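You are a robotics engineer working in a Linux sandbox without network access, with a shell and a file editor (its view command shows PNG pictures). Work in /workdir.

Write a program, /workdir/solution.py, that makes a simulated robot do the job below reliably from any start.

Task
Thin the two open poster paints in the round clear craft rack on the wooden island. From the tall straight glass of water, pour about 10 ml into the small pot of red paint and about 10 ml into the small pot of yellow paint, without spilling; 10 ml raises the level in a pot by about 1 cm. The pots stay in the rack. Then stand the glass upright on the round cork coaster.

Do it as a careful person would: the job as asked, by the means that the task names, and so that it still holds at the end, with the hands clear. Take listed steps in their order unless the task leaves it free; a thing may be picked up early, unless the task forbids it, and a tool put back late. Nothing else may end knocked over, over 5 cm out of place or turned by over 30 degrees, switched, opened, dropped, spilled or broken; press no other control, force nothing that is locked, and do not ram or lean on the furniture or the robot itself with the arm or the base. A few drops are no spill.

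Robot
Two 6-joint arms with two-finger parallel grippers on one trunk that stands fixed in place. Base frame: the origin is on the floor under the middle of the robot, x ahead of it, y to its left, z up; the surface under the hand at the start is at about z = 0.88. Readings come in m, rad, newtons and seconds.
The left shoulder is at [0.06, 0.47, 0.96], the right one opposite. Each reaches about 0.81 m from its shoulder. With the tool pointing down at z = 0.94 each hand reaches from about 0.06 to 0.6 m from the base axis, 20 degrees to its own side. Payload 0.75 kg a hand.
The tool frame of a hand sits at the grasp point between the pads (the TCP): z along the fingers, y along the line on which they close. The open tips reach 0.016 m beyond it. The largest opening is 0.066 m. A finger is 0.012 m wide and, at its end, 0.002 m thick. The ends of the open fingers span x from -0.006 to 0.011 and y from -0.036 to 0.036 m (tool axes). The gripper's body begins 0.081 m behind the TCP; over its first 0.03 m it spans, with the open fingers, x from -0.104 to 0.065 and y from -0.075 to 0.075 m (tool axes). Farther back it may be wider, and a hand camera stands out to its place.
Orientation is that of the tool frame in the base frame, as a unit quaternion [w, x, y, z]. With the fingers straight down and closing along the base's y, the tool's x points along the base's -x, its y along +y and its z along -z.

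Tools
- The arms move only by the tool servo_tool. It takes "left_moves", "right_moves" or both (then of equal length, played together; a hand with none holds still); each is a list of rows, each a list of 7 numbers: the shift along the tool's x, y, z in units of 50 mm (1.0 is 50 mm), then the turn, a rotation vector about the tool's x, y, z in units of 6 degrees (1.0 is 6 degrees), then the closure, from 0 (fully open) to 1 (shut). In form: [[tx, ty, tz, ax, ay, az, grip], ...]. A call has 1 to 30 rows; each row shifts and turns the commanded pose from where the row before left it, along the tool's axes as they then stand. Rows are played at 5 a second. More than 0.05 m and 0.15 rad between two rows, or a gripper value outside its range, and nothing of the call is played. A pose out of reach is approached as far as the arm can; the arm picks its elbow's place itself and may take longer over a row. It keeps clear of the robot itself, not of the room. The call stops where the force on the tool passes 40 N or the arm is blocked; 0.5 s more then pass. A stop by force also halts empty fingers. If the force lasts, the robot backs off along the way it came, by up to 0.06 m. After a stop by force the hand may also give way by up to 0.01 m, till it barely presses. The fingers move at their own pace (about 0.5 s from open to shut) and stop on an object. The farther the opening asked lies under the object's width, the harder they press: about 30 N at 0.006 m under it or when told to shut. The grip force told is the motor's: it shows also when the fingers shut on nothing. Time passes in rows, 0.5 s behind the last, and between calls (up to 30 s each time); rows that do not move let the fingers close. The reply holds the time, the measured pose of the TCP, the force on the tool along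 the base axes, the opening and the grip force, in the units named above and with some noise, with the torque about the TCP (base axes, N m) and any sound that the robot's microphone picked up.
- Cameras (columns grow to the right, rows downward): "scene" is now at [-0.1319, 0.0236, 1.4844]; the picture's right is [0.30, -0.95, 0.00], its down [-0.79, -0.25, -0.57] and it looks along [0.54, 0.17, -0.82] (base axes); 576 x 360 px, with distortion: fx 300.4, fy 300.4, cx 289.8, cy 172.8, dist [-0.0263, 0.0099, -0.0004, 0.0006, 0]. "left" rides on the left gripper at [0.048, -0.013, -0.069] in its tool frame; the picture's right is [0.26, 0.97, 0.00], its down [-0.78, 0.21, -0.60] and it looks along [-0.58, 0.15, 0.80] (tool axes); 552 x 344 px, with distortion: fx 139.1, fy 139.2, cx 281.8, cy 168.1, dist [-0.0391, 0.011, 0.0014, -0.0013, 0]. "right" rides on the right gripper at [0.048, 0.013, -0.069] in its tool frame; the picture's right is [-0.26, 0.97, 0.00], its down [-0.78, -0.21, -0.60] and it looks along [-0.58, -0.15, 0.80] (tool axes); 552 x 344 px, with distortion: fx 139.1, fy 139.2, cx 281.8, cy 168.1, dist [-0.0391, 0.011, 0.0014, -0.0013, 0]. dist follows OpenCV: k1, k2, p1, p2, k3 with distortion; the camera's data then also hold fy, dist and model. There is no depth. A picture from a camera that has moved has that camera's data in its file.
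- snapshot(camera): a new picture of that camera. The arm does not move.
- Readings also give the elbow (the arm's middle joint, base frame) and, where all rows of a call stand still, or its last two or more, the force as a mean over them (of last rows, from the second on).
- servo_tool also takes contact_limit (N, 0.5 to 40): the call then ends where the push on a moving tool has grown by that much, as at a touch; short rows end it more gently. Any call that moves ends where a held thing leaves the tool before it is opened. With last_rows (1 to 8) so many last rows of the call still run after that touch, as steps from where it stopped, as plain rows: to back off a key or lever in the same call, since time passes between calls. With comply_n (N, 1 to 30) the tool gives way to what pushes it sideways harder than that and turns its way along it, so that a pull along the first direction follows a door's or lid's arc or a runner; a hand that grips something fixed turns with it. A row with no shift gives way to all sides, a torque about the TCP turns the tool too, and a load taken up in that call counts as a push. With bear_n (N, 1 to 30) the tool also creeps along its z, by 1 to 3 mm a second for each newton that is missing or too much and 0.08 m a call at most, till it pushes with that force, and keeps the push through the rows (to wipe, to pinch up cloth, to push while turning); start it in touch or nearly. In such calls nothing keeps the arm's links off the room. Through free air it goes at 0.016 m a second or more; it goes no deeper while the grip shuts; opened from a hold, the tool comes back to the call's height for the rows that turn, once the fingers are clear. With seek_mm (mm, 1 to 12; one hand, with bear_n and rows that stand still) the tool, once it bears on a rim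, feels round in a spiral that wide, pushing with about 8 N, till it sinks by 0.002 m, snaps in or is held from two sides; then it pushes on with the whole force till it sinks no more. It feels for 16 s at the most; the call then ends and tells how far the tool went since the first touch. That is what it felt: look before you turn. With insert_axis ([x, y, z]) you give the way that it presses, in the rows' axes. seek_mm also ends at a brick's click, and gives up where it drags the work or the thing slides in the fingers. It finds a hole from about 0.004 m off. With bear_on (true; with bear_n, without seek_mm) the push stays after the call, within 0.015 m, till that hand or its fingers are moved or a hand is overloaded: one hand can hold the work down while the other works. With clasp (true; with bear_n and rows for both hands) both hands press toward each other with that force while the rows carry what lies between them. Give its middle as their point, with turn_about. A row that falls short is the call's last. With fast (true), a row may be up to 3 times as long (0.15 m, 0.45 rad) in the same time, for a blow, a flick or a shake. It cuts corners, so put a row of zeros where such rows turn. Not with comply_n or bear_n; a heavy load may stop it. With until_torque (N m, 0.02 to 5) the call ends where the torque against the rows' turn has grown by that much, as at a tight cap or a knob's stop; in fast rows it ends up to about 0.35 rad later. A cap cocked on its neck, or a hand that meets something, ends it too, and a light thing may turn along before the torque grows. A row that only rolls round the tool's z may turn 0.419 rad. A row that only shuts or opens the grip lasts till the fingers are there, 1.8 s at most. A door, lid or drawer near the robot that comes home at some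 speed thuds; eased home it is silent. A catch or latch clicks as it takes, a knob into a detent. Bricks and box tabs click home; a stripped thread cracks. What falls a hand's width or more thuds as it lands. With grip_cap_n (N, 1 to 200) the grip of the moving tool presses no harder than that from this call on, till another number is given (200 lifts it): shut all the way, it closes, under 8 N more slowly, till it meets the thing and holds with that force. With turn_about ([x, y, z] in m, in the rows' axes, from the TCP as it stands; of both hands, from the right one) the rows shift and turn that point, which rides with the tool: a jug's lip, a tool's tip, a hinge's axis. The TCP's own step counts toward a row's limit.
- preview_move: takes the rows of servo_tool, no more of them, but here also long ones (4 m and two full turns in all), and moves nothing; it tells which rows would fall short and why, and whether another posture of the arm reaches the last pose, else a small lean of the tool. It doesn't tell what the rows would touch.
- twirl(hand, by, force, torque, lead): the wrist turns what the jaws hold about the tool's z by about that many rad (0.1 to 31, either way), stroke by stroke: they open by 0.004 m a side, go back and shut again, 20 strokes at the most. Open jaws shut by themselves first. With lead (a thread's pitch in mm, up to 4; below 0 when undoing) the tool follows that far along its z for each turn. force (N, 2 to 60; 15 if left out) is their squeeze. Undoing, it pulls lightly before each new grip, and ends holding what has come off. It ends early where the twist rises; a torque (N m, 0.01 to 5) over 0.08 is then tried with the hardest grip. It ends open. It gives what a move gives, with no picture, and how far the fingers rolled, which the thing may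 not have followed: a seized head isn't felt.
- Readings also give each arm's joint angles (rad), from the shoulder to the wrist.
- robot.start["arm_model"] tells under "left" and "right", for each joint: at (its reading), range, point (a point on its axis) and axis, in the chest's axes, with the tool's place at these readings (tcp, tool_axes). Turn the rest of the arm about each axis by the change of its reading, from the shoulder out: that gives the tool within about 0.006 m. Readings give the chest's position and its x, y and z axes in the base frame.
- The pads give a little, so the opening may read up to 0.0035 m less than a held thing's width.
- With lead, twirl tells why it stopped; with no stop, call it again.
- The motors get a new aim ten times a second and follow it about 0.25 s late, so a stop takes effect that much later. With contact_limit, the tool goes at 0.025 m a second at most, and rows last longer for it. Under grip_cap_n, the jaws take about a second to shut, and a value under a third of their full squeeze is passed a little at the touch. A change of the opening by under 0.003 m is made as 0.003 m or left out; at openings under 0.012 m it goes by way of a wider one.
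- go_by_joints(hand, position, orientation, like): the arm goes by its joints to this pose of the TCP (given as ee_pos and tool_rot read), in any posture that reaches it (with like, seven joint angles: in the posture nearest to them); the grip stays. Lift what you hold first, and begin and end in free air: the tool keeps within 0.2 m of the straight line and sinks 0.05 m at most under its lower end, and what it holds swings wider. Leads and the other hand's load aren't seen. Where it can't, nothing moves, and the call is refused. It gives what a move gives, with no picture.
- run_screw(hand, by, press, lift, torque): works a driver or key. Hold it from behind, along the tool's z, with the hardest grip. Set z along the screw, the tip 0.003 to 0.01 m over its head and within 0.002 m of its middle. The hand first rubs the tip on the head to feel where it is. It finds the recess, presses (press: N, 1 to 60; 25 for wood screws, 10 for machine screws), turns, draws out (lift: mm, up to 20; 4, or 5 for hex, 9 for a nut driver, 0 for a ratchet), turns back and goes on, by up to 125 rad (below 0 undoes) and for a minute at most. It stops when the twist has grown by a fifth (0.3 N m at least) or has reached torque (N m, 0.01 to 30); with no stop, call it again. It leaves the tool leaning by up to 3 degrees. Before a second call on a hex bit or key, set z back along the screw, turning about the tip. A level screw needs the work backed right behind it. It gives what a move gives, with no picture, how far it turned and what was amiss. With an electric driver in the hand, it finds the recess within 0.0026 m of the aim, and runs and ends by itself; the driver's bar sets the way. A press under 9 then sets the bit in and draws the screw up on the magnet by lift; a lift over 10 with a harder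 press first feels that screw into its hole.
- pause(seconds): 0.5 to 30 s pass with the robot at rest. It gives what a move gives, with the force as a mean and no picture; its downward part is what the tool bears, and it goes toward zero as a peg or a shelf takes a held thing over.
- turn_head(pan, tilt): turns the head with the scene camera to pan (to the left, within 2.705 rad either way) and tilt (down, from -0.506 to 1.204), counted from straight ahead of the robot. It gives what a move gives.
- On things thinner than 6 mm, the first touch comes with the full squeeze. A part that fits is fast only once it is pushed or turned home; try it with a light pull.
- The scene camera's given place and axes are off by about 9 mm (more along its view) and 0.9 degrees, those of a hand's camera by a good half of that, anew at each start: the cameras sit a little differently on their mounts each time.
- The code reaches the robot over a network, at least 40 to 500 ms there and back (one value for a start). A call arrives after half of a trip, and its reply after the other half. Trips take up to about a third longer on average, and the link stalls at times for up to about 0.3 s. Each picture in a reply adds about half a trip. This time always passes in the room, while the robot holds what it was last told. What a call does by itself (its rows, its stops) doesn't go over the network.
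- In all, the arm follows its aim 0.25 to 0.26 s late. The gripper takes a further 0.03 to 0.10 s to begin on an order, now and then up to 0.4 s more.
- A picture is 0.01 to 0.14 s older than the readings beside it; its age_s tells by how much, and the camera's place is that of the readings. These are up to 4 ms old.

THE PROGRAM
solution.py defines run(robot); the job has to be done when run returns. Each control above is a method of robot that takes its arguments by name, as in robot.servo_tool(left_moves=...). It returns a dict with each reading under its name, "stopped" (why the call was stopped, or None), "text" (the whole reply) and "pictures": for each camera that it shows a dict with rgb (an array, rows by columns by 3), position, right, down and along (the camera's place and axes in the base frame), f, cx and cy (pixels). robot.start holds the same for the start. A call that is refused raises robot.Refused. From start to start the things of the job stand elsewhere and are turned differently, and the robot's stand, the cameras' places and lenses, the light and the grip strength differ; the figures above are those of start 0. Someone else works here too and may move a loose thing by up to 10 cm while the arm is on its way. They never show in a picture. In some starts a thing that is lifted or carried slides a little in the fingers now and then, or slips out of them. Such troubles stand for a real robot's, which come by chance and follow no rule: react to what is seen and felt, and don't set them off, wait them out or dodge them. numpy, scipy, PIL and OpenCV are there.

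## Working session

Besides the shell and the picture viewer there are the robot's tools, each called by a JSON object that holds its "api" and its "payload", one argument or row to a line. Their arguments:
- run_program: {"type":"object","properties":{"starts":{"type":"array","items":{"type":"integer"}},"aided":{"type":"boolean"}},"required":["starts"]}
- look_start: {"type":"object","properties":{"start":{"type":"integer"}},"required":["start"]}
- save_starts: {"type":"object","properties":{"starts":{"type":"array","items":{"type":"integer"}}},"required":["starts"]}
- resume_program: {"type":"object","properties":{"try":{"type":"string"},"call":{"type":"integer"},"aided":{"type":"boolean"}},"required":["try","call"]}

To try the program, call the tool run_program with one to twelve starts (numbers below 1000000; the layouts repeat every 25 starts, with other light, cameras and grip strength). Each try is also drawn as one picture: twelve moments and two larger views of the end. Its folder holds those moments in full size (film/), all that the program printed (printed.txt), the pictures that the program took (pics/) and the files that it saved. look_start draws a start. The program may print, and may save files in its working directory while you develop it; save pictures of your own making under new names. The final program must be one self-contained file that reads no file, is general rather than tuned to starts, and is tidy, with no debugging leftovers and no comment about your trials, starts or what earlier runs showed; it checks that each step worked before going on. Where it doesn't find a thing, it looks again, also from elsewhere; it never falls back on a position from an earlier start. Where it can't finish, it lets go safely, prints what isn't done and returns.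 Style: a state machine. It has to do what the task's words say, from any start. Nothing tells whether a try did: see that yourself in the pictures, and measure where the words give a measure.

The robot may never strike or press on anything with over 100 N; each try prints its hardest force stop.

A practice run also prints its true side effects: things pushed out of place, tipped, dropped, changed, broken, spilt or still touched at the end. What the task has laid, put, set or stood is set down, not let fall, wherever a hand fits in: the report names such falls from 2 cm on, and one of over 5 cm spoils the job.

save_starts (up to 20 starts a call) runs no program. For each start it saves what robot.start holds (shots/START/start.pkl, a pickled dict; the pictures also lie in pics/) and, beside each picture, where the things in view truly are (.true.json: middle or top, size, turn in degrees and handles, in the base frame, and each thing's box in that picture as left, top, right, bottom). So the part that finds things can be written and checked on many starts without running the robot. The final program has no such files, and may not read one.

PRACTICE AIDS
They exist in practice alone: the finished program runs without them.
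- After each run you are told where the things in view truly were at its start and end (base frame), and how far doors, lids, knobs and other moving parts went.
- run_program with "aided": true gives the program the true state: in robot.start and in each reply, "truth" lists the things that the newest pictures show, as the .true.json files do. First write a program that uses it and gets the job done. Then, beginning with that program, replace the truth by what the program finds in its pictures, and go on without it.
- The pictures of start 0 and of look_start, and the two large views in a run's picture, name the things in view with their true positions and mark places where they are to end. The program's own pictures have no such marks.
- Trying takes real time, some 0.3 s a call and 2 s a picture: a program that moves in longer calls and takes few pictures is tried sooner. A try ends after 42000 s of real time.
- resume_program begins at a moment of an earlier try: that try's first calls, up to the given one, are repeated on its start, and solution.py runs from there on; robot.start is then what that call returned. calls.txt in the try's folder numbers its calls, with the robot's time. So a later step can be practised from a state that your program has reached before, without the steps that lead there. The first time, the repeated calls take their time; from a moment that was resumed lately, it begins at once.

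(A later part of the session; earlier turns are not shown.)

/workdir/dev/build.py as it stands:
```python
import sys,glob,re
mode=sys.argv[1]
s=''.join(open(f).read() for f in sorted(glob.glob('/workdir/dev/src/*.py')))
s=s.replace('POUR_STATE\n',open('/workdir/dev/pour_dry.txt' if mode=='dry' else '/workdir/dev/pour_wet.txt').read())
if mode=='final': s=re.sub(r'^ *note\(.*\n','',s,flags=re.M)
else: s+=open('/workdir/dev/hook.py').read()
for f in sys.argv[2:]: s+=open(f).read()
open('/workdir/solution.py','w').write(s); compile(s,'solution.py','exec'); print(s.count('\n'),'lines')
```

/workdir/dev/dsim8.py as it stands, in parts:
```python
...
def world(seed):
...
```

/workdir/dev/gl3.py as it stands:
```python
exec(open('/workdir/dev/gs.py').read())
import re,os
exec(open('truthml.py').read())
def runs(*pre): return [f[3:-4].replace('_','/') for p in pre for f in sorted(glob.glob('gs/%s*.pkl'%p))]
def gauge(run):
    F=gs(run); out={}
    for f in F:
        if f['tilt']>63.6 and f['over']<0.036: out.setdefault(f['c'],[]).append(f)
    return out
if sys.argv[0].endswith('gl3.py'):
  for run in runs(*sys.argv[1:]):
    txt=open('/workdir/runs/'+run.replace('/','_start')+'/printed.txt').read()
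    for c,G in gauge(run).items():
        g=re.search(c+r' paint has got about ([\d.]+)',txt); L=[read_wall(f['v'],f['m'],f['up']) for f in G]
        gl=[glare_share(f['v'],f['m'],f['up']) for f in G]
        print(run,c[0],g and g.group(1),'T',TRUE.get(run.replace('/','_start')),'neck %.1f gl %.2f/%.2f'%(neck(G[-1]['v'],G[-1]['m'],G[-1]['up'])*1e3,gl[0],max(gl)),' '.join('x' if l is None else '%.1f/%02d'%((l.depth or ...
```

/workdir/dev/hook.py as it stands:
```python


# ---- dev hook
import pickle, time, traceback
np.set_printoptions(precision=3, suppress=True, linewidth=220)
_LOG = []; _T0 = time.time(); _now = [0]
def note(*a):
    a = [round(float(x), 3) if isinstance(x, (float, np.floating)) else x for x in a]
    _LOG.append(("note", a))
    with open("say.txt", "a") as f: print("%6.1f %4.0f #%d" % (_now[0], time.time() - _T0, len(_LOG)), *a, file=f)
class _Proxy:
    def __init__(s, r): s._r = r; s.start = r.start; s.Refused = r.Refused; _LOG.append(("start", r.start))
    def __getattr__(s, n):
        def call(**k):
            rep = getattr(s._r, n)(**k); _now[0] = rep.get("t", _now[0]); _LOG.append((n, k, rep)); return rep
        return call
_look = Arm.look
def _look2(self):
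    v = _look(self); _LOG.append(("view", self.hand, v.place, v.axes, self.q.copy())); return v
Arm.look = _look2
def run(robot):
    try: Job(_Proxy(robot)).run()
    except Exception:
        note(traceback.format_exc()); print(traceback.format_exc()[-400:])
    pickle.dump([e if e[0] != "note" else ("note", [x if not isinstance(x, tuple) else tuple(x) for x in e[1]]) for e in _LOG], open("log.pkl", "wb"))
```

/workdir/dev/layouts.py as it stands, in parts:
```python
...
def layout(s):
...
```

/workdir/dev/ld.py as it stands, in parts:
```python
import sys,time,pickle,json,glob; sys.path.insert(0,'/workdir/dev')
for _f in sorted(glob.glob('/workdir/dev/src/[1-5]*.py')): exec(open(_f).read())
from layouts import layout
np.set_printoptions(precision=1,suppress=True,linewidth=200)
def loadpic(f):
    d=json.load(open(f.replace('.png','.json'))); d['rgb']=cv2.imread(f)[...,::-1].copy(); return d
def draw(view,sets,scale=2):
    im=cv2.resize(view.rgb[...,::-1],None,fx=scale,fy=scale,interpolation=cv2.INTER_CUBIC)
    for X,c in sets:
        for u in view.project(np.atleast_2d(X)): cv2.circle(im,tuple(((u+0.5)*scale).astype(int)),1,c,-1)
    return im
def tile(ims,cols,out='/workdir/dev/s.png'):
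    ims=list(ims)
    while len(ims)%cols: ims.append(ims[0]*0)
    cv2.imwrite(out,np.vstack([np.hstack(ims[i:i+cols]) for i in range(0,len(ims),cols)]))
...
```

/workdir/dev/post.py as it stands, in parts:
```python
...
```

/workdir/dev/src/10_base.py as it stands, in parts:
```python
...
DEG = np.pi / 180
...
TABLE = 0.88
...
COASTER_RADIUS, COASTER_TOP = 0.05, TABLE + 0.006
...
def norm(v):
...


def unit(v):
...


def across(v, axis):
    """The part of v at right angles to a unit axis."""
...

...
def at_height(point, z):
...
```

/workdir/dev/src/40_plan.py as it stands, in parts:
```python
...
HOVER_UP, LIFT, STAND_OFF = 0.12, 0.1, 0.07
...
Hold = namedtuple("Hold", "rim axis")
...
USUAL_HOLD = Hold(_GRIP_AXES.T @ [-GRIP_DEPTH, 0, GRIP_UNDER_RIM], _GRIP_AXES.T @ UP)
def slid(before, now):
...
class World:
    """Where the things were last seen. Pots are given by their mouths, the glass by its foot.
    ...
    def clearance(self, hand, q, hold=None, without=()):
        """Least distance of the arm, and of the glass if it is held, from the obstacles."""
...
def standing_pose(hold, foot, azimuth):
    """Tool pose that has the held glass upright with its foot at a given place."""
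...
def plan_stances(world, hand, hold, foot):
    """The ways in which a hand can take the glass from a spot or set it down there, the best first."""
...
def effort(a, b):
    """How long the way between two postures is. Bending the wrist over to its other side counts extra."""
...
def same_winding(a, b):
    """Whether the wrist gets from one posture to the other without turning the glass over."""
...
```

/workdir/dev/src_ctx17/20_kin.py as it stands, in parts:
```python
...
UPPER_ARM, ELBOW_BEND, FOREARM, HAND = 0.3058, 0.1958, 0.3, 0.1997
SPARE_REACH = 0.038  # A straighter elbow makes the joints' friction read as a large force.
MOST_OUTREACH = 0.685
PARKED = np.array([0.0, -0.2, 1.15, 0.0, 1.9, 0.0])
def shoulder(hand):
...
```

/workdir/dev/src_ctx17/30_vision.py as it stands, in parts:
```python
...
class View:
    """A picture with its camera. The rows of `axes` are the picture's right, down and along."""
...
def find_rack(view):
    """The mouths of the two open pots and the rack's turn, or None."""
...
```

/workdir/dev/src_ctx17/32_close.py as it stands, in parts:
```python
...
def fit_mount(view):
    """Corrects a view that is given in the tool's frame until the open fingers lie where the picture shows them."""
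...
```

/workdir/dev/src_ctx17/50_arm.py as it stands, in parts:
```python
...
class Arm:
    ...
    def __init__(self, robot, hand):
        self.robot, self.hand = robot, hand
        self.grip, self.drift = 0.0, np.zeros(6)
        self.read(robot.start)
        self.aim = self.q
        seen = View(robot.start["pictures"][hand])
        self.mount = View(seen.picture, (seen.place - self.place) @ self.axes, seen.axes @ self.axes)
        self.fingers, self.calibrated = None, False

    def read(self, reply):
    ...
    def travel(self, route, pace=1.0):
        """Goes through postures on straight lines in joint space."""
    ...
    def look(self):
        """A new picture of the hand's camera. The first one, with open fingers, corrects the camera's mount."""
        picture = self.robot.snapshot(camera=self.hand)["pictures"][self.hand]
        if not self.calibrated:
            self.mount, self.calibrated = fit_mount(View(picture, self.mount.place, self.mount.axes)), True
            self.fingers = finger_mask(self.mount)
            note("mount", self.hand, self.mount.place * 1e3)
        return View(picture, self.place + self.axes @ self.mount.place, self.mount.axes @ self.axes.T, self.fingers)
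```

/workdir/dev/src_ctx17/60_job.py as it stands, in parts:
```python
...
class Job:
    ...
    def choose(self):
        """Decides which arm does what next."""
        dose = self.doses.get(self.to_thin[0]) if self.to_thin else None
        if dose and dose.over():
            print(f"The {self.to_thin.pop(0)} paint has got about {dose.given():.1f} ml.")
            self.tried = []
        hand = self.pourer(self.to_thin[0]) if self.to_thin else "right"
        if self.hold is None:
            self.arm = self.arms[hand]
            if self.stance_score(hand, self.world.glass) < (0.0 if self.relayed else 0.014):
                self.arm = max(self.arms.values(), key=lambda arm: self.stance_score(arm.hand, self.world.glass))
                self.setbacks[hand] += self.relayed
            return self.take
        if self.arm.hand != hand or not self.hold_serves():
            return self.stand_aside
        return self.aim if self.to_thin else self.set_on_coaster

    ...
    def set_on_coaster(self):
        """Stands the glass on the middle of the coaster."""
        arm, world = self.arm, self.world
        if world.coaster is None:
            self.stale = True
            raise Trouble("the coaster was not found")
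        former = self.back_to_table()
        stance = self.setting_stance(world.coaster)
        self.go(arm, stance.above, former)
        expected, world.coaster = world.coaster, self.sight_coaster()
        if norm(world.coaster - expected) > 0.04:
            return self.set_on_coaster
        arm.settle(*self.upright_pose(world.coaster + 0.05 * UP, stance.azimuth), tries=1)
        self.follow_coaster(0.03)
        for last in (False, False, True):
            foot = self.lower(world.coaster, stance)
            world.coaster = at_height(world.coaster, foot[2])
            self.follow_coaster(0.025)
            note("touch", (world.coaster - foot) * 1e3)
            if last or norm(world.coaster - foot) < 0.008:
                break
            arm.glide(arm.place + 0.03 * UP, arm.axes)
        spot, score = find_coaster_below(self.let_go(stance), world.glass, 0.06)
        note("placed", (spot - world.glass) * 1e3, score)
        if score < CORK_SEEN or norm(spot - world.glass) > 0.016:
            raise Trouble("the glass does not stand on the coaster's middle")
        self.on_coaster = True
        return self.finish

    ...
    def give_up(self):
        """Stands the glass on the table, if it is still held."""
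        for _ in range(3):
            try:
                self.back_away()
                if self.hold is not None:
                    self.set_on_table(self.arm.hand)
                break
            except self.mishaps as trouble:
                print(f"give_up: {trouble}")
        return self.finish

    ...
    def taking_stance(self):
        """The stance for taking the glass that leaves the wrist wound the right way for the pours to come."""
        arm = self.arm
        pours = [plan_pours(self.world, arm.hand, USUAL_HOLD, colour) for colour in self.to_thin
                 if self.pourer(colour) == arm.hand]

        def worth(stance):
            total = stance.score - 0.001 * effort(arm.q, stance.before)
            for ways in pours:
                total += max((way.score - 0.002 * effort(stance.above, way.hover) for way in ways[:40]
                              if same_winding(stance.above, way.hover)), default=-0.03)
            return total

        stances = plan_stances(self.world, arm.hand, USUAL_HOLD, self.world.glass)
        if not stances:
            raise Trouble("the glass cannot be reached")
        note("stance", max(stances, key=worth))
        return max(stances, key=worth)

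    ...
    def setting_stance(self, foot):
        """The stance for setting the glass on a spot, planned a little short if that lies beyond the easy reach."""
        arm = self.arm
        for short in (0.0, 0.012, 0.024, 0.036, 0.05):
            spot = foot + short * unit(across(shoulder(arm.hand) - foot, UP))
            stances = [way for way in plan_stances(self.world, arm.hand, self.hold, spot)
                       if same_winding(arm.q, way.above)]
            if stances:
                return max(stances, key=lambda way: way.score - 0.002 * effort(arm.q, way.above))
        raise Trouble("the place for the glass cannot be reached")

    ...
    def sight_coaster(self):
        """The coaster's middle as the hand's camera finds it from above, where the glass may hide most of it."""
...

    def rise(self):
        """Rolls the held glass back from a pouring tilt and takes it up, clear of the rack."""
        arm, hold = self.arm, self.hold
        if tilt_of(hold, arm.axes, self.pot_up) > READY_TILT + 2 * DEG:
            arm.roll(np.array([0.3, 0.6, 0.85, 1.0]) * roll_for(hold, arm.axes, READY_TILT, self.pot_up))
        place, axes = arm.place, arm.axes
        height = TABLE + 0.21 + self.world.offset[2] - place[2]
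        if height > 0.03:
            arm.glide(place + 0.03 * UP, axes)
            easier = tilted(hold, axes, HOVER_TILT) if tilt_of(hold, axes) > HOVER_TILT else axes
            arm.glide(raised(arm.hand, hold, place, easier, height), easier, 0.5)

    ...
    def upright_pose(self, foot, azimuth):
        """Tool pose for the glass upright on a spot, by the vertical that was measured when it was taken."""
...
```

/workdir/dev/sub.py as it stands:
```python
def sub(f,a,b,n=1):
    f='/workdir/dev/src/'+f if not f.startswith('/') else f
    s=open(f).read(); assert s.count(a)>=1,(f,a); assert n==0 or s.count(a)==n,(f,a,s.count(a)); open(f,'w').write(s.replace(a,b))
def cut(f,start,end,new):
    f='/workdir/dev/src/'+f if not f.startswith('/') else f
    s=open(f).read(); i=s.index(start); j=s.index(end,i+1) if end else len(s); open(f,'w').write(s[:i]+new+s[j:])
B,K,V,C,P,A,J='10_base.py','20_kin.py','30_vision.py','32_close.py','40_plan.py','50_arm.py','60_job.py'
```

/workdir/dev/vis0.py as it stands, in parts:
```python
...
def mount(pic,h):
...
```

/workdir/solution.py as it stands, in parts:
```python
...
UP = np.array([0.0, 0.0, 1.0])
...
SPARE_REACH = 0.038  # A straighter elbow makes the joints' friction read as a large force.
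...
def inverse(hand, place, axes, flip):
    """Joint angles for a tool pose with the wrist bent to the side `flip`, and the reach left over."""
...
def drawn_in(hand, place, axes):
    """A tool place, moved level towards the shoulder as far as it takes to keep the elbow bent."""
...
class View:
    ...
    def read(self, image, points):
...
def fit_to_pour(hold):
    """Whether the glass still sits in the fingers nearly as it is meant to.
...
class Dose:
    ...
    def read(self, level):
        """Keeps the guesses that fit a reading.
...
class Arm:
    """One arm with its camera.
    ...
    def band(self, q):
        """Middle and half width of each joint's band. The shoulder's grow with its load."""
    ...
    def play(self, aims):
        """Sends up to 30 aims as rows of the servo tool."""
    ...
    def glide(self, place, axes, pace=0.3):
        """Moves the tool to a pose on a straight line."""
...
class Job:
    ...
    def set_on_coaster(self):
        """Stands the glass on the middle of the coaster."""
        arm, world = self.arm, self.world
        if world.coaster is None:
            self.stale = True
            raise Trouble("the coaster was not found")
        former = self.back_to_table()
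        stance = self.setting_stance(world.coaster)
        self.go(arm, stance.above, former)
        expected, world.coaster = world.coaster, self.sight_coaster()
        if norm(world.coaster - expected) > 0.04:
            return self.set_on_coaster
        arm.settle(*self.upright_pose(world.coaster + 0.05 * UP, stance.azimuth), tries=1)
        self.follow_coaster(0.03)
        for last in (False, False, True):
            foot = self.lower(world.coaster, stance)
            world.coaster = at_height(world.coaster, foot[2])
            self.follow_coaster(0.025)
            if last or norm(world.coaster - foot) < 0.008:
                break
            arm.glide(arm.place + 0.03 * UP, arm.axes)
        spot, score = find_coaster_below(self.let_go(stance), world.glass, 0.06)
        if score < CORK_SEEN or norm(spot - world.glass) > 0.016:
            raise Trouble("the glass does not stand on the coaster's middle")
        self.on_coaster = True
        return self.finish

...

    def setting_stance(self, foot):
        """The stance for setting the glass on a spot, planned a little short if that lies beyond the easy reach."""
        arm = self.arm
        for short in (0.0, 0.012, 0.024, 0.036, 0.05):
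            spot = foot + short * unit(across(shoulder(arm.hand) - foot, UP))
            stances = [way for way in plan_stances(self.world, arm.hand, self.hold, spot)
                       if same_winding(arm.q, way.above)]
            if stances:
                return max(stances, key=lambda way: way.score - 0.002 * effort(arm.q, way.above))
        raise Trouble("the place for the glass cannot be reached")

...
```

```bash
cd /workdir/dev; python post.py 065/266 195 240 | tail -22; sed -n 200,240p ../runs/065_start266/calls.txt | tr '\n' ';'; python - <<'EOF'
import sys; sys.path.insert(0,'.')
from layouts import layout
import numpy as np
for s in range(25):
    L=layout(s); print(s, {k:np.round(v,3) for k,v in L.items() if k in('coaster','glass')} if isinstance(L,dict) else L)
EOF
```

```text
195 [ 393.  -22. 1004.] pitch 17 [0.62 0.46 1.61 1.5  1.05 2.26] spare 145 out 531 hold [ 35.   3. -10.] [ 56.   3. -13.] 0.57 tilt 64
197 [396. -20. 987.] pitch 16 [0.62 0.49 1.62 1.55 1.05 2.19] spare 147 out 534 hold [ 35.   4. -10.] [ 56.   4. -13.] 0.60 tilt 64
199 [393. -21. 977.] pitch 16 [0.62 0.51 1.63 1.56 1.06 2.17] spare 150 out 531 hold [ 35.   4. -10.] [ 56.   5. -13.] 0.59 tilt 65
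202 [394. -23. 977.] pitch 16 [0.61 0.51 1.64 1.56 1.06 2.21] spare 150 out 531 hold [ 35.   5. -10.] [ 56.   5. -13.] 0.58 tilt 68
204 [395. -22. 977.] pitch 16 [0.61 0.51 1.63 1.56 1.06 2.22] spare 150 out 531 hold [ 35.   4. -10.] [ 56.   5. -13.] 0.58 tilt 69
207 [395. -22. 977.] pitch 16 [0.61 0.51 1.63 1.56 1.06 2.22] spare 150 out 531 hold [ 35.   4. -10.] [ 56.   5. -13.] 0.59 tilt 69
209 [395. -22. 977.] pitch 16 [0.61 0.51 1.63 1.56 1.06 2.23] spare 150 out 532 hold [ 35.   5. -10.] [ 56.   5. -13.] 0.58 tilt 69
211 [395. -22. 977.] pitch 16 [0.61 0.51 1.63 1.56 1.06 2.22] spare 150 out 531 hold [ 35.   5. -10.] [ 56.   5. -13.] 0.59 tilt 69
213 [395. -22. 977.] pitch 16 [0.61 0.51 1.63 1.56 1.06 2.23] spare 150 out 532 hold [ 36.   4. -10.] [ 56.   4. -12.] 0.57 tilt 69
215 [395. -22. 977.] pitch 16 [0.61 0.51 1.63 1.56 1.06 2.23] spare 150 out 532 hold [ 35.   4. -10.] [ 56.   5. -13.] 0.58 tilt 69
218 [394. -22. 977.] pitch 16 [0.61 0.51 1.63 1.56 1.06 2.22] spare 150 out 531 hold [ 35.   4. -10.] [ 56.   5. -13.] 0.59 tilt 69
226 [ 719. -279. 1098.] pitch 13 [0.1  0.63 1.01 1.3  0.7  1.73] spare 50 out 674 hold [ 19.   2. -29.] [ 47.   5. -33.] 0.44 tilt 22
228 [ 722. -250. 1099.] pitch 13 [0.15 0.67 0.94 1.24 0.66 1.81] spare 42 out 688 hold [ 21.   3. -28.] [ 54.   5. -19.] 0.59 tilt 8
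230 [ 742. -259. 1053.] pitch 21 [0.14 0.81 0.76 1.02 0.75 2.02] spare 24 out 704 hold [ 21.   3. -28.] [ 54.   5. -20.] 0.60 tilt 6
231 [ 742. -259. 1053.] pitch 21 [0.14 0.81 0.76 1.02 0.75 2.02] spare 24 out 704 hold [ 21.   3. -28.] [ 54.   5. -20.] 0.59 tilt 6
237 [ 737. -262. 1084.] pitch 23 [0.14 0.81 0.63 0.88 0.84 2.19] spare 15 out 699 hold [ 21.   3. -28.] [ 54.   5. -20.] 0.59 tilt 7
239 [ 737. -260. 1074.] pitch 24 [0.14 0.81 0.67 0.88 0.83 2.18] spare 17 out 700 hold [ 21.   3. -28.] [ 54.   5. -20.] 0.60 tilt 7
200 410.4 s servo_tool;201 410.8 s snapshot;202 412.9 s servo_tool;203 413.4 s snapshot;204 415.4 s servo_tool;205 415.7 s snapshot;206 417.7 s servo_tool;207 420.6 s servo_tool;208 421.0 s snapshot;209 423.0 s servo_tool;210 423.3 s snapshot;211 425.3 s servo_tool;212 425.7 s snapshot;213 427.7 s servo_tool;214 428.0 s snapshot;215 430.0 s servo_tool;216 432.7 s servo_tool;217 434.3 s servo_tool;218 434.7 s snapshot;219 436.6 s servo_tool;220 437.0 s snapshot;221 439.0 s servo_tool;222 439.3 s snapshot;223 441.4 s servo_tool;224 441.8 s snapshot;225 443.7 s servo_tool;226 447.2 s servo_tool;227 448.9 s servo_tool;228 449.3 s snapshot;229 451.5 s servo_tool;230 455.4 s servo_tool;231 459.1 s servo_tool;232 463.1 s servo_tool;0 {'glass': array([ 0.393, -0.059,  0.955]), 'coaster': array([ 0.522, -0.134,  0.883])}
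1 {'glass': array([ 0.435, -0.085,  0.955]), 'coaster': array([ 0.617, -0.213,  0.883])}
2 {'glass': array([0.389, 0.021, 0.955]), 'coaster': array([ 0.584, -0.081,  0.883])}
3 {'glass': array([ 0.454, -0.276,  0.955]), 'coaster': array([ 0.664, -0.212,  0.883])}
4 {'glass': array([ 0.283, -0.252,  0.955]), 'coaster': array([ 0.536, -0.334,  0.883])}
5 {'glass': array([ 0.327, -0.089,  0.955]), 'coaster': array([ 0.586, -0.15 ,  0.883])}
6 {'glass': array([ 0.591, -0.107,  0.955]), 'coaster': array([ 0.546, -0.25 ,  0.883])}
7 {'glass': array([ 0.475, -0.211,  0.955]), 'coaster': array([ 0.594, -0.267,  0.883])}
8 {'glass': array([ 0.365, -0.331,  0.955]), 'coaster': array([ 0.518, -0.376,  0.883])}
9 {'glass': array([ 0.483, -0.159,  0.955]), 'coaster': array([ 0.599, -0.369,  0.883])}
10 {'glass': array([ 0.437, -0.053,  0.955]), 'coaster': array([ 0.598, -0.169,  0.883])}
11 {'glass': array([ 0.484, -0.294,  0.955]), 'coaster': array([ 0.698, -0.268,  0.883])}
12 {'glass': array([ 0.297, -0.317,  0.955]), 'coaster': array([ 0.462, -0.392,  0.883])}
13 {'glass': array([ 0.379, -0.195,  0.955]), 'coaster': array([ 0.634, -0.211,  0.883])}
14 {'glass': array([ 0.408, -0.128,  0.955]), 'coaster': array([ 0.634, -0.225,  0.883])}
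15 {'glass': array([ 0.409, -0.142,  0.955]), 'coaster': array([ 0.623, -0.194,  0.883])}
16 {'glass': array([ 0.36 , -0.232,  0.955]), 'coaster': array([ 0.714, -0.278,  0.883])}
17 {'glass': array([ 0.349, -0.183,  0.955]), 'coaster': array([ 0.5  , -0.088,  0.883])}
18 {'glass': array([ 0.361, -0.31 ,  0.955]), 'coaster': array([ 0.6  , -0.347,  0.883])}
19 {'glass': array([ 0.362, -0.16 ,  0.955]), 'coaster': array([ 0.63 , -0.269,  0.883])}
20 {'glass': array([ 0.345, -0.248,  0.955]), 'coaster': array([ 0.617, -0.313,  0.883])}
21 {'glass': array([ 0.494, -0.047,  0.955]), 'coaster': array([ 0.499, -0.172,  0.883])}
22 {'glass': array([ 0.309, -0.003,  0.955]), 'coaster': array([ 0.402, -0.189,  0.883])}
23 {'glass': array([ 0.404, -0.263,  0.955]), 'coaster': array([ 0.549, -0.272,  0.883])}
24 {'glass': array([ 0.441, -0.027,  0.955]), 'coaster': array([ 0.469, -0.15 ,  0.883])}
```

```bash
cd /workdir/dev; sed -n 170,203p ../runs/065_start266/calls.txt | tr '\n' ';'; cat x_tip.py | head -50; cat rpts.py
```

```text
170 347.5 s servo_tool;171 347.9 s snapshot;172 350.7 s servo_tool;173 351.1 s snapshot;174 354.2 s servo_tool;175 354.6 s snapshot;176 357.8 s servo_tool;177 358.2 s snapshot;178 361.6 s servo_tool;179 362.0 s snapshot;180 365.7 s servo_tool;181 366.1 s snapshot;182 369.7 s servo_tool;183 370.1 s snapshot;184 372.2 s servo_tool;185 374.3 s servo_tool;186 377.6 s servo_tool;187 383.1 s servo_tool;188 387.4 s servo_tool;189 392.9 s servo_tool;190 393.3 s snapshot;191 395.8 s servo_tool;192 396.1 s snapshot;193 399.4 s servo_tool;194 399.7 s snapshot;195 400.6 s snapshot;196 402.9 s servo_tool;197 405.1 s servo_tool;198 406.5 s servo_tool;199 408.8 s servo_tool;200 410.4 s servo_tool;201 410.8 s snapshot;202 412.9 s servo_tool;203 413.4 s snapshot;

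def run(robot):
    hand = [h for h in SIDE if h in robot.start["pictures"]][0]
    arm = Arm(robot, hand); arm.grip = 1.0
    arm.read(robot.servo_tool(**{hand + "_moves": [[*(arm.axes.T @ [0, 0, 0.012] / 0.05), 0, 0, 0, 1]] * 5 + [[*(arm.axes.T @ [-0.016, 0, 0.001] / 0.05), 0, 0, 0, 1]] * 8}))
    way = roll_for(USUAL_HOLD, arm.axes, 135 * DEG)
    robot.servo_tool(**{hand + "_moves": [[0, 0, 0, 0, 0, way / DEG / 6 / 8, 1]] * 8})
    arm.read(robot.pause(seconds=1.5))
    print(hand, "tilt", round(tilt_of(USUAL_HOLD, arm.axes) / DEG), arm.gap)
import sys; a=sys.argv[1:]; sys.argv=['x']
exec(open('/workdir/dev/gl3.py').read())
for run in runs(*a):
    d='/workdir/runs/'+run.replace('/','_start')
    pics=sorted({int(f.split('/')[-1].split('_')[0]) for f in glob.glob(d+'/pics/*.png')}-{0})
    snaps=[int(l.split()[0]) for l in open(d+'/calls.txt') if 'snapshot' in l]
    assert len(pics)==len(snaps),(len(pics),len(snaps))
    c=dict(zip(pics,snaps)); G=gauge(run)
    print(run,'full',c[gs(run)[0]['n']],{k:c[g[-1]['n']] for k,g in G.items()})
```

```bash
cd /workdir/dev; cp ../solution.py solution_keep.py; cat > x_esc.py <<'EOF'


def run(robot):
    arm = Arm(robot, "right"); arm.grip = 1.0
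    def tell(l, r):
        arm.read(r)
        print(l, np.round(arm.place * 1e3), np.round(arm.q, 2), "spare", round(inverse("right", arm.place, arm.axes, 1)[1] * 1e3), r["right_ft_force"], r["stopped"])
    tell("rest", robot.pause(seconds=0.5))
    for k in range(2):
        try:
            arm.glide(arm.place + 0.03 * UP, arm.axes)
        except Trouble as t:
            print(t)
        tell("up", robot.pause(seconds=0.5))
    for k in range(6):
        try:
            arm.glide(drawn_in("right", arm.place, arm.axes), arm.axes, 1.0)
            tell("in", robot.pause(seconds=0.5))
            break
        except Trouble as t:
            print(t)
        tell("in", robot.pause(seconds=0.5))
    for k in range(6):
        try:
            arm.glide(arm.place + [0.008, 0, 0.01], arm.axes)
        except Trouble as t:
            print(t)
        r = robot.pause(seconds=0.5)
        tell("out", r)
        if inverse("right", arm.place, arm.axes, 1)[1] < 0.014:
            break
    goal = np.array(r["right_ee_pos"]) + drawn_in("right", arm.place, arm.axes) - arm.place
    try:
        tell("joints", robot.go_by_joints(hand="right", position=goal.tolist(), orientation=list(r["right_tool_rot"])))
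    except robot.Refused as e:
        print("refused", e)
EOF
cat solution_keep.py x_esc.py > ../solution.py
```

```text
(no output)
```

{"api": "resume_program", "payload": {
  "try": "065_start266",
  "call": 195
}}

```text
start 266: the program ran to its end; ended at 436 s after 20 calls; force stops 7, the hardest at 48 N; side effects: highball is still touched; picture: runs/066_start266/film.png
truly, at the start (base frame, m): tall glass middle [0.36, -0.232, 0.955], turned -8.0 degrees; poster paint pot middle [0.432, 0.108, 0.92], turned -90.0 degrees; poster paint pot middle [0.447, -0.03, 0.92], turned -90.0 degrees; coaster middle [0.714, -0.278, 0.883], turned -136.0 degrees; art brush middle [0.519, -0.067, 0.967], turned -90.0 degrees; paint pot lid middle [0.423, 0.013, 0.951], turned -90.0 degrees; wooden craft stick middle [0.497, -0.023, 0.983], turned -90.0 degrees; paint pot lid middle [0.35, 0.31, 0.886], turned -90.0 degrees; wooden craft stick middle [0.508, -0.024, 0.983], turned -90.0 degrees; wooden craft stick middle [0.519, -0.025, 0.984], turned -90.0 degrees; wooden craft stick middle [0.53, -0.025, 0.984], turned -90.0 degrees; poster paint pot middle [0.423, 0.013, 0.92], turned -90.0 degrees; paint pot lid middle [0.465, 0.03, 0.951], turned -90.0 degrees; paint pot lid middle [0.416, 0.06, 0.951], turned -90.0 degrees; paint pot lid middle [0.35, 0.25, 0.886], turned -90.0 degrees; poster paint pot middle [0.465, 0.03, 0.92], turned -90.0 degrees
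truly, at the end (base frame, m): tall glass middle [0.723, -0.286, 0.99], turned -89.0 degrees; poster paint pot middle [0.432, 0.108, 0.92], turned -90.0 degrees; poster paint pot middle [0.447, -0.03, 0.92], turned -90.0 degrees; coaster middle [0.714, -0.278, 0.883], turned -136.0 degrees; champagne flute middle [0.852, -0.177, 1.023], turned -90.0 degrees; champagne flute middle [0.953, -0.115, 1.023], turned -90.0 degrees; art brush middle [0.519, -0.067, 0.967], turned -90.0 degrees; green pencil middle [0.578, -0.012, 0.968], turned -90.0 degrees; green pencil middle [0.564, -0.007, 0.971], turned -90.0 degrees; wooden craft stick middle [0.53, -0.025, 0.984], turned -90.0 degrees; wooden craft stick middle [0.519, -0.025, 0.984], turned -90.0 degrees; wooden craft stick middle [0.508, -0.024, 0.983], turned -90.0 degrees; wooden craft stick middle [0.497, -0.023, 0.982], turned -90.0 degrees; glue cap middle [0.554, 0.031, 1.023], turned -90.0 degrees; foil cutter middle [0.944, 0.002, 0.886], turned 70.0 degrees; paper glue bottle middle [0.554, 0.031, 0.953], turned -90.0 degrees
truly, parts that move: craft turntable turns from 0 (shut) to 360 (open) degrees: -0 at the start, -0 to -0 on the way, -0 at the end
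rest [ 743. -259. 1052.] [0.14 0.82 0.74 1.01 0.76 2.03] spare 23 [-29.3, -1.7, -7.4] None
up [ 742. -261. 1087.] [0.13 0.83 0.61 0.92 0.83 2.17] spare 13 [-33.1, -2.3, -10.8] None
up [ 743. -261. 1118.] [0.13 0.9  0.37 0.81 0.94 2.34] spare 2 [-26.2, -2.3, -8.4] None
the right arm was stopped: stopped in row 6 (right hand): the force on the tool passed its limit at 40 N (the readings are from after the stop); the commanded pose is now the measured one
in [ 743. -262. 1102.] [0.13 0.88 0.46 0.82 0.91 2.3 ] spare 5 [-21.1, -1.8, -9.2] None
the right arm was stopped: stopped in row 4 (right hand): the force on the tool passed its limit at 40 N (the readings are from after the stop); the commanded pose is now the measured one
in [ 743. -262. 1098.] [0.13 0.87 0.47 0.82 0.91 2.3 ] spare 6 [-10.0, -0.9, -4.1] None
the right arm was stopped: stopped in row 4 (right hand): the force on the tool passed its limit at 40 N (the readings are from after the stop); the commanded pose is now the measured one
in [ 743. -262. 1083.] [0.13 0.87 0.52 0.83 0.89 2.27] spare 8 [-26.7, -1.7, -10.8] None
the right arm was stopped: stopped in row 4 (right hand): the force on the tool passed its limit at 40 N (the readings are from after the stop); the commanded pose is now the measured one
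in [ 743. -263. 1072.] [0.13 0.86 0.56 0.83 0.88 2.24] spare 10 [-28.1, -2.6, -11.4] None
the right arm was stopped: stopped in row 4 (right hand): the force on the tool passed its limit at 40 N (the readings are from after the stop); the commanded pose is now the measured one
in [ 742. -263. 1062.] [0.13 0.86 0.58 0.84 0.88 2.22] spare 11 [-29.3, -3.4, -10.7] None
the right arm was stopped: stopped in row 3 (right hand): the force on the tool passed its limit at 40 N (the readings are from after the stop); the commanded pose is now the measured one
in [ 741. -263. 1054.] [0.13 0.86 0.61 0.84 0.87 2.21] spare 13 [-31.0, -4.1, -9.8] None
out [ 748. -262. 1073.] [0.13 0.98 0.31 0.76 0.99 2.35] spare 1 [-16.1, -0.4, -4.3] None
joints [ 748. -263. 1026.] [0.13 0.95 0.51 0.8  0.92 2.26] spare 7 [-36.1, -3.2, -8.0] stopped (right hand): the force on the tool passed its limit at 48 N (the readings are from after the stop); the commanded pose is now the measured one
```

```bash
cd /workdir/dev; cat > x_esc.py <<'EOF'


def run(robot):
    arm = Arm(robot, "right"); arm.grip = 1.0
    def tell(l):
        r = robot.pause(seconds=0.5)
        arm.read(r)
        print(l, np.round(arm.place * 1e3), np.round(arm.q, 3), np.round(arm.q - arm.aim, 3), "spare", round(inverse("right", arm.place, arm.axes, 1)[1] * 1e3), r["right_ft_force"], r["stopped"])
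    def do(l, f):
        try:
            f()
        except Trouble as t:
            print(str(t)[:60])
        tell(l)
    tell("rest")
    do("up", lambda: arm.glide(arm.place + 0.03 * UP, arm.axes))
    for k in range(3):
        def lift():
            m, h = arm.band(arm.q)
            arm.play(arm.q - m - h * [0, 1, 1, 0, 0, 0] + np.outer(np.linspace(0, 1, 8), [0, -0.05, -0.01, 0, 0, 0]))
        def bend():
            m, h = arm.band(arm.q)
            arm.play(arm.q - m + h * [0, 0.7, 0, 0, 0, 0] + np.outer(np.linspace(0, 1, 8), [0, 0, 0.1, 0, 0, 0]))
        do("lift", lift)
        do("bend", bend)
    do("in", lambda: arm.glide(drawn_in("right", arm.place, arm.axes), arm.axes))
EOF
cat solution_keep.py x_esc.py > ../solution.py
```

```text
(no output)
```

{"api": "resume_program", "payload": {
  "try": "065_start266",
  "call": 195
}}

```text
start 266: the program ran to its end; ended at 432 s after 17 calls; force stops 2, the hardest at 40 N; side effects: highball is still touched; picture: runs/067_start266/film.png
truly, at the start (base frame, m): tall glass middle [0.36, -0.232, 0.955], turned -8.0 degrees; poster paint pot middle [0.432, 0.108, 0.92], turned -90.0 degrees; poster paint pot middle [0.447, -0.03, 0.92], turned -90.0 degrees; coaster middle [0.714, -0.278, 0.883], turned -136.0 degrees; art brush middle [0.519, -0.067, 0.967], turned -90.0 degrees; paint pot lid middle [0.423, 0.013, 0.951], turned -90.0 degrees; wooden craft stick middle [0.497, -0.023, 0.983], turned -90.0 degrees; paint pot lid middle [0.35, 0.31, 0.886], turned -90.0 degrees; wooden craft stick middle [0.508, -0.024, 0.983], turned -90.0 degrees; wooden craft stick middle [0.519, -0.025, 0.984], turned -90.0 degrees; wooden craft stick middle [0.53, -0.025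, 0.984], turned -90.0 degrees; poster paint pot middle [0.423, 0.013, 0.92], turned -90.0 degrees; paint pot lid middle [0.465, 0.03, 0.951], turned -90.0 degrees; paint pot lid middle [0.416, 0.06, 0.951], turned -90.0 degrees; paint pot lid middle [0.35, 0.25, 0.886], turned -90.0 degrees; poster paint pot middle [0.465, 0.03, 0.92], turned -90.0 degrees
truly, at the end (base frame, m): tall glass middle [0.69, -0.291, 0.969], turned -90.0 degrees; poster paint pot middle [0.432, 0.108, 0.92], turned -90.0 degrees; poster paint pot middle [0.447, -0.03, 0.92], turned -90.0 degrees; coaster middle [0.714, -0.278, 0.883], turned -136.0 degrees; champagne flute middle [0.852, -0.177, 1.023], turned -90.0 degrees; art brush middle [0.519, -0.067, 0.967], turned -90.0 degrees; champagne flute middle [0.953, -0.115, 1.023], turned -90.0 degrees; green pencil middle [0.578, -0.012, 0.968], turned -90.0 degrees; green pencil middle [0.564, -0.007, 0.971], turned -90.0 degrees; wooden craft stick middle [0.53, -0.025, 0.984], turned -90.0 degrees; wooden craft stick middle [0.519, -0.025, 0.984], turned -90.0 degrees; wooden craft stick middle [0.508, -0.024, 0.983], turned -90.0 degrees; wooden craft stick middle [0.497, -0.023, 0.982], turned -90.0 degrees; glue cap middle [0.554, 0.031, 1.023], turned -90.0 degrees; paper glue bottle middle [0.554, 0.031, 0.953], turned -90.0 degrees; foil cutter middle [0.944, 0.002, 0.886], turned 70.0 degrees
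rest [ 743. -259. 1052.] [0.136 0.819 0.745 1.014 0.756 2.028] [ 0.     0.002 -0.002  0.     0.002  0.   ] spare 23 [-29.0, -2.7, -8.1] None
up [ 742. -261. 1087.] [0.134 0.827 0.614 0.915 0.826 2.171] [-0.002 -0.     0.    -0.003  0.003  0.008] spare 13 [-33.3, -2.3, -9.8] None
the right arm was stopped: stopped in row 8 (right hand): th
lift [ 743. -262. 1096.] [0.133 0.826 0.593 0.906 0.827 2.171] [ 0.    -0.001  0.003  0.005  0.    -0.009] spare 12 [11.4, 1.1, 3.6] None
bend [ 738. -262. 1060.] [0.133 0.82  0.684 0.908 0.829 2.161] [ 0.     0.006 -0.009  0.002  0.002 -0.01 ] spare 18 [10.7, 1.5, 2.2] None
the right arm was stopped: stopped in row 8 (right hand): th
lift [ 739. -263. 1059.] [0.133 0.82  0.684 0.904 0.827 2.168] [ 0.     0.     0.    -0.002  0.001  0.   ] spare 18 [-8.2, -1.3, -3.9] None
bend [ 730. -264. 1016.] [0.133 0.815 0.796 0.913 0.817 2.15 ] [ 0.     0.007  0.012  0.009 -0.01  -0.018] spare 27 [15.0, 1.7, -1.0] None
lift [ 731. -263. 1029.] [0.133 0.813 0.761 0.895 0.838 2.176] [ 0.     0.055 -0.    -0.005  0.007  0.003] spare 24 [25.9, 3.1, -8.2] None
bend [ 723. -268. 1000.] [0.129 0.799 0.859 0.916 0.817 2.145] [-0.004  0.001 -0.009  0.014 -0.01  -0.024] spare 33 [28.2, 2.3, 5.9] None
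in [ 717. -269. 1004.] [0.129 0.756 0.932 0.948 0.785 2.096] [-0.004  0.044  0.002  0.001 -0.001 -0.007] spare 41 [34.1, 3.5, -4.2] None
```

```bash
cd /workdir/dev; cat > e2.py <<'EOF'
exec(open('sub.py').read())
sub(A,'''        self.fingers, self.calibrated = None, False
''','''        self.fingers = None
''')
sub(A,'''        """A new picture of the hand's camera. The first one, with open fingers, corrects the camera's mount."""
        picture = self.robot.snapshot(camera=self.hand)["pictures"][self.hand]
        if not self.calibrated:
            self.mount, self.calibrated = fit_mount(View(picture, self.mount.place, self.mount.axes)), True
''','''        """A new picture of the hand's camera.

        The first one corrects the camera's mount. Blended with the opening picture, it has only the fingers stand out.
        """
        picture = self.robot.snapshot(camera=self.hand)["pictures"][self.hand]
        if self.fingers is None:
            blend = dict(picture, rgb=picture["rgb"] // 2 + self.mount.rgb // 2)
            self.mount = fit_mount(View(blend, self.mount.place, self.mount.axes))
''')
sub(K,'''SPARE_REACH = 0.038  # A straighter elbow makes the joints' friction read as a large force.
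''','''SPARE_REACH, BENT_ELBOW = 0.038, 0.9  # A straighter elbow makes the joints' friction read as a large force.
''')
sub(J,'''        expected, world.coaster = world.coaster, self.sight_coaster()
        if norm(world.coaster - expected) > 0.04:
            return self.set_on_coaster
''','''        hold, expected, world.coaster = self.hold, world.coaster, self.sight_coaster()
        if norm(world.coaster - expected) > 0.04 or slid(hold, self.hold):
            return self.choose
''')
sub(J,'''        arm = self.arm
        for short in (0.0, 0.012, 0.024, 0.036, 0.05):
''','''        arm = self.arm

        def worth(way):
            spare = inverse(arm.hand, *self.upright_pose(foot + LIFT * UP, way.azimuth), way.flip)[1]
            return way.score - 0.002 * effort(arm.q, way.above) - 0.4 * max(0.075 - spare, 0)

        for short in (0.0, 0.012, 0.024, 0.036, 0.05):
''')
sub(J,'''max(stances, key=lambda way: way.score - 0.002 * effort(arm.q, way.above))''','''max(stances, key=worth)''')
sub(J,'''        if self.hold is not None:
            self.rise()
        elif arm is not None and arm.place[2] < TABLE + 0.19:
''','''        if self.hold is not None:
            self.bend_elbow()
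            self.rise()
        elif arm is not None and arm.place[2] < TABLE + 0.19:
''')
sub(J,'''    def rise(self):
''','''    def bend_elbow(self):
        """Bends a nearly straight elbow as far as there is room, since lifting such an arm ends in a stop by force."""
        arm = self.arm
        bent = arm.q + np.outer(np.arange(0.04, BENT_ELBOW - arm.q[2], 0.02), [0, 0, 1, 0, 0, 0])
        arm.travel([q for q in bent if self.world.clearance(arm.hand, q, self.hold) > 0][-1:], 0.3)

    def rise(self):
''')
sub(J,'''            arm.glide(place + 0.03 * UP, axes)
            easier''','''            arm.glide(drawn_in(arm.hand, place + 0.03 * UP, axes), axes)
            easier''')
EOF
python e2.py; python build.py final; python lint.py; cat > st.py <<'EOF'
import sys; sys.argv=['x']
exec(open('/workdir/dev/ld.py').read())
np.set_printoptions(precision=2,suppress=True,linewidth=220)
for s in range(25):
    L=layout(s); 
    if s==0: print(L.keys())
    c=at_height(L['coaster'],COASTER_TOP)
    if norm((c-shoulder('right'))[:2])<0.6: continue
    v=View(loadpic(sorted(glob.glob('/workdir/shots/%d/pics/*scene.png'%s))[0])) if glob.glob('/workdir/shots/%d/pics/*scene.png'%s) else None
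    r=find_rack(v)
    if not r: print(s,'no rack'); continue
    w=World(*r); w.coaster=c
    q0=np.array([0.62,0.3,1.5,1.5,1.05,2.1])
    for hold in (USUAL_HOLD,Hold(np.array([21,3,-28])*1e-3,unit([54,5,-20]))):
      for short in (0,0.012,0.024,0.036,0.05):
        S=[x for x in plan_stances(w,'right',hold,c+short*unit(across(shoulder('right')-c,UP))) if same_winding(q0,x.above)]
        if S: break
      sp=lambda x: inverse('right',*standing_pose(hold,c+LIFT*UP,x.azimuth),x.flip)[1]
      o=max(S,key=lambda x:x.score-0.002*effort(q0,x.above)); n=max(S,key=lambda x:x.score-0.002*effort(q0,x.above)-0.4*max(0.075-sp(x),0))
      low=lambda x: inverse('right',*standing_pose(hold,c,x.azimuth),x.flip)[0]
      print(s,short,'old %.0f %.0f'%(o.azimuth/DEG,sp(o)*1e3),low(o),'new %.0f %.0f'%(n.azimuth/DEG,sp(n)*1e3),n.above,low(n),'%.3f'%n.score)
EOF
python st.py
```

```text
1791 lines
unused run
attr __doc__
attr __doc__
attr __doc__
attr __doc__
Counter()
[]
dict_keys(['yellow', 'red', 'glass', 'coaster', 'loose', 'all'])
1 0 old 55 115 [0.22 0.52 1.59 1.85 0.76 1.  ] new 55 115 [0.22 0.39 1.45 1.55 0.72 1.41] [0.22 0.52 1.59 1.85 0.76 1.  ] 0.027
1 0 old 55 84 [0.25 0.51 1.46 1.51 0.66 1.27] new 55 84 [0.25 0.42 1.26 1.16 0.72 1.72] [0.25 0.51 1.46 1.51 0.66 1.27] 0.030
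2 0 old 65 83 [0.45 0.62 1.41 1.81 0.69 1.1 ] new 65 83 [0.45 0.51 1.25 1.47 0.67 1.53] [0.45 0.62 1.41 1.81 0.69 1.1 ] 0.027
2 0 old 65 52 [0.48 0.63 1.25 1.4  0.62 1.43] new 55 66 [0.53 0.5  1.14 0.93 0.51 2.03] [0.53 0.58 1.34 1.49 0.4  1.41] 0.026
3 0 old 50 82 [0.23 0.62 1.4  1.83 0.65 1.09] new 50 82 [0.23 0.51 1.25 1.47 0.63 1.54] [0.23 0.62 1.4  1.83 0.65 1.09] 0.027
3 0 old 55 42 [0.23 0.67 1.18 1.35 0.69 1.46] new 40 64 [0.31 0.51 1.12 0.88 0.48 2.09] [0.31 0.59 1.33 1.48 0.37 1.43] 0.025
5 0 old 60 116 [0.34 0.51 1.6  1.88 0.73 0.99] new 60 116 [0.34 0.38 1.45 1.56 0.69 1.41] [0.34 0.51 1.6  1.88 0.73 0.99] 0.027
5 0 old 60 85 [0.38 0.51 1.46 1.52 0.62 1.28] new 60 85 [0.38 0.42 1.27 1.15 0.69 1.74] [0.38 0.51 1.46 1.52 0.62 1.28] 0.030
10 0 old 60 111 [0.3  0.53 1.57 1.84 0.76 1.02] new 60 111 [0.3  0.4  1.43 1.54 0.73 1.42] [0.3  0.53 1.57 1.84 0.76 1.02] 0.027
10 0 old 60 81 [0.33 0.52 1.44 1.49 0.67 1.29] new 60 81 [0.33 0.44 1.24 1.16 0.74 1.72] [0.33 0.52 1.44 1.49 0.67 1.29] 0.030
11 0 old 45 69 [0.13 0.67 1.32 1.78 0.65 1.16] new 40 78 [0.16 0.52 1.22 1.46 0.53 1.58] [0.16 0.64 1.38 1.9  0.56 1.06] 0.026
11 0 old 45 38 [0.16 0.68 1.16 1.33 0.6  1.52] new 35 52 [0.21 0.56 1.03 0.84 0.51 2.13] [0.21 0.63 1.25 1.39 0.38 1.52] 0.026
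13 0 old 50 109 [0.24 0.54 1.56 1.93 0.66 0.98] new 50 109 [0.24 0.41 1.41 1.56 0.61 1.43] [0.24 0.54 1.56 1.93 0.66 0.98] 0.027
13 0 old 55 69 [0.25 0.57 1.37 1.45 0.66 1.34] new 50 77 [0.27 0.45 1.21 1.1  0.64 1.81] [0.27 0.54 1.42 1.51 0.56 1.32] 0.029
14 0 old 50 112 [0.21 0.53 1.58 1.91 0.69 0.98] new 50 112 [0.21 0.4  1.43 1.56 0.64 1.42] [0.21 0.53 1.58 1.91 0.69 0.98] 0.027
14 0 old 55 72 [0.22 0.56 1.38 1.46 0.69 1.32] new 50 80 [0.25 0.44 1.24 1.12 0.66 1.78] [0.25 0.53 1.44 1.51 0.58 1.3 ] 0.030
15 0 old 55 105 [0.26 0.55 1.54 1.86 0.72 1.02] new 55 105 [0.26 0.42 1.39 1.53 0.69 1.44] [0.26 0.55 1.54 1.86 0.72 1.02] 0.027
15 0 old 55 74 [0.29 0.55 1.4  1.48 0.63 1.32] new 55 74 [0.29 0.46 1.2  1.12 0.7  1.77] [0.29 0.55 1.4  1.48 0.63 1.32] 0.030
16 0 old 45 55 [0.11 0.72 1.23 1.71 0.67 1.23] new 35 72 [0.16 0.55 1.18 1.42 0.44 1.64] [0.16 0.66 1.34 1.96 0.48 1.04] 0.024
16 0.012 old 40 33 [0.16 0.71 1.11 1.29 0.52 1.59] new 35 39 [0.18 0.57 1.01 0.86 0.54 2.11] [0.18 0.68 1.16 1.3  0.41 1.61] 0.026
19 0 old 50 122 [0.12 0.49 1.63 1.86 0.77 0.98] new 50 122 [0.12 0.36 1.49 1.56 0.73 1.39] [0.12 0.49 1.63 1.86 0.77 0.98] 0.027
19 0 old 50 92 [0.16 0.49 1.5  1.52 0.66 1.24] new 50 92 [0.16 0.39 1.31 1.18 0.73 1.68] [0.16 0.49 1.5  1.52 0.66 1.24] 0.030
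```

```bash
cd /workdir/dev; cat > e3.py <<'EOF'
exec(open('sub.py').read())
sub(J,'''            spare = inverse(arm.hand, *self.upright_pose(foot + LIFT * UP, way.azimuth), way.flip)[1]
            return way.score - 0.002 * effort(arm.q, way.above) - 0.4 * max(0.075 - spare, 0)
''','''            return way.score - 0.002 * effort(arm.q, way.above) - 0.4 * max(0.075 - self.spare_over(foot, way), 0)
''')
sub(J,'''    def setting_stance(self, foot):
''','''    def spare_over(self, foot, stance):
        """The reach that is left over with the glass lifted above a spot."""
        return inverse(self.arm.hand, *self.upright_pose(foot + LIFT * UP, stance.azimuth), stance.flip)[1]

    def setting_stance(self, foot):
''')
sub(J,'''        """Stands the glass on the middle of the coaster."""
''','''        """Stands the glass on the middle of the coaster. A grip that has slid too much to reach it is taken anew."""
''')
sub(J,'''        stance = self.setting_stance(world.coaster)
''','''        stance = self.setting_stance(world.coaster)
        if self.spare_over(world.coaster, stance) < SPARE_REACH and not fit_to_pour(self.hold):
            self.world = former
            return self.stand_aside
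''')
EOF
python e3.py; python build.py final; python lint.py; cp ../solution.py solution_068.py; python gset.py 065 | tail -3; python gl3.py 065
```

```text
1797 lines
unused run
attr __doc__
attr __doc__
attr __doc__
attr __doc__
Counter()
[]
('065/267', 23)
('065/268', 24)
('065/269', 13)
065/258 r 9.6 T None neck 2.5 gl 0.00/0.00 10.8/73 10.7/72 8.9/69 7.1/33 4.6/07 3.1/00
065/258 y 9.5 T None neck 2.6 gl 0.00/0.00 12.3/87 10.2/87 10.3/85 7.1/72 6.7/46 4.4/27
065/260 r 9.6 T None neck 2.8 gl 0.00/0.03 6.1/15 4.1/12 5.1/04 4.5/06 3.5/03 0.0/02
065/260 y 10.0 T None neck 3.0 gl 0.00/0.04 9.1/83 6.5/67 5.3/04 4.8/05 6.1/39 0.0/01
065/261 r 9.4 T None neck 2.6 gl 0.00/0.01 10.3/61 10.5/60 10.5/62 9.1/66 4.5/13 0.0/00
065/261 y 10.1 T None neck 2.4 gl 0.00/0.01 10.6/77 9.3/73 6.4/60 4.9/32 5.0/34 0.0/00
065/262 r 9.6 T None neck 2.4 gl 0.00/0.00 7.9/64 5.5/22 3.5/00 0.0/00 0.0/00 0.0/00
065/262 y 10.3 T None neck 2.3 gl 0.00/0.00 12.1/84 12.0/84 12.1/85 10.4/79 6.2/66 3.6/10
065/263 r 8.8 T None neck 2.2 gl 0.00/0.00 10.9/64 9.7/70 8.6/62 6.8/55 4.8/26 3.4/23
065/263 y 9.1 T None neck 2.5 gl 0.00/0.02 10.8/74 6.5/58 5.4/45 5.3/39 5.6/05 5.3/03
065/264 r 9.5 T None neck 2.2 gl 0.00/0.01 10.8/66 10.9/65 10.1/70 9.5/61 4.3/41 3.1/19
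065/264 y 9.3 T None neck 2.4 gl 0.00/0.01 11.2/37 10.4/77 10.6/77 8.1/72 5.0/06 4.2/26
065/265 r 9.4 T None neck 2.8 gl 0.00/0.00 10.4/59 10.3/73 8.4/65 6.1/59 5.2/25 6.1/19
065/265 y 9.4 T None neck 1.9 gl 0.00/0.00 11.4/48 10.6/40 10.5/49 9.1/55 6.0/45 3.2/12
065/266 r 9.2 T None neck 2.7 gl 0.00/0.00 11.2/68 11.0/70 11.0/68 9.7/69 5.3/60 4.8/24
065/266 y 8.9 T None neck 2.4 gl 0.00/0.00 11.6/70 10.7/73 10.6/74 9.0/69 5.8/48 5.4/00
065/267 r 9.6 T None neck 2.7 gl 0.00/0.01 10.4/64 10.3/60 8.5/65 4.3/34 5.3/28 0.0/00
065/267 y 10.1 T None neck 2.4 gl 0.00/0.01 7.9/61 7.3/56 7.4/53 6.6/51 5.5/40 0.0/01
065/268 r 9.5 T None neck 2.2 gl 0.00/0.00 10.9/59 10.9/59 10.9/58 9.3/59 3.6/06 0.0/00
065/268 y 10.3 T None neck 2.3 gl 0.00/0.00 11.9/79 10.2/37 9.7/79 8.3/74 5.0/47 3.3/10
065/269 r 9.0 T None neck 2.8 gl 0.01/0.01 4.6/03 0.0/02
065/269 y 10.4 T None neck 1.9 gl 0.00/0.00 11.7/53 11.8/52 10.9/51 8.9/65 5.1/39 3.1/05
```

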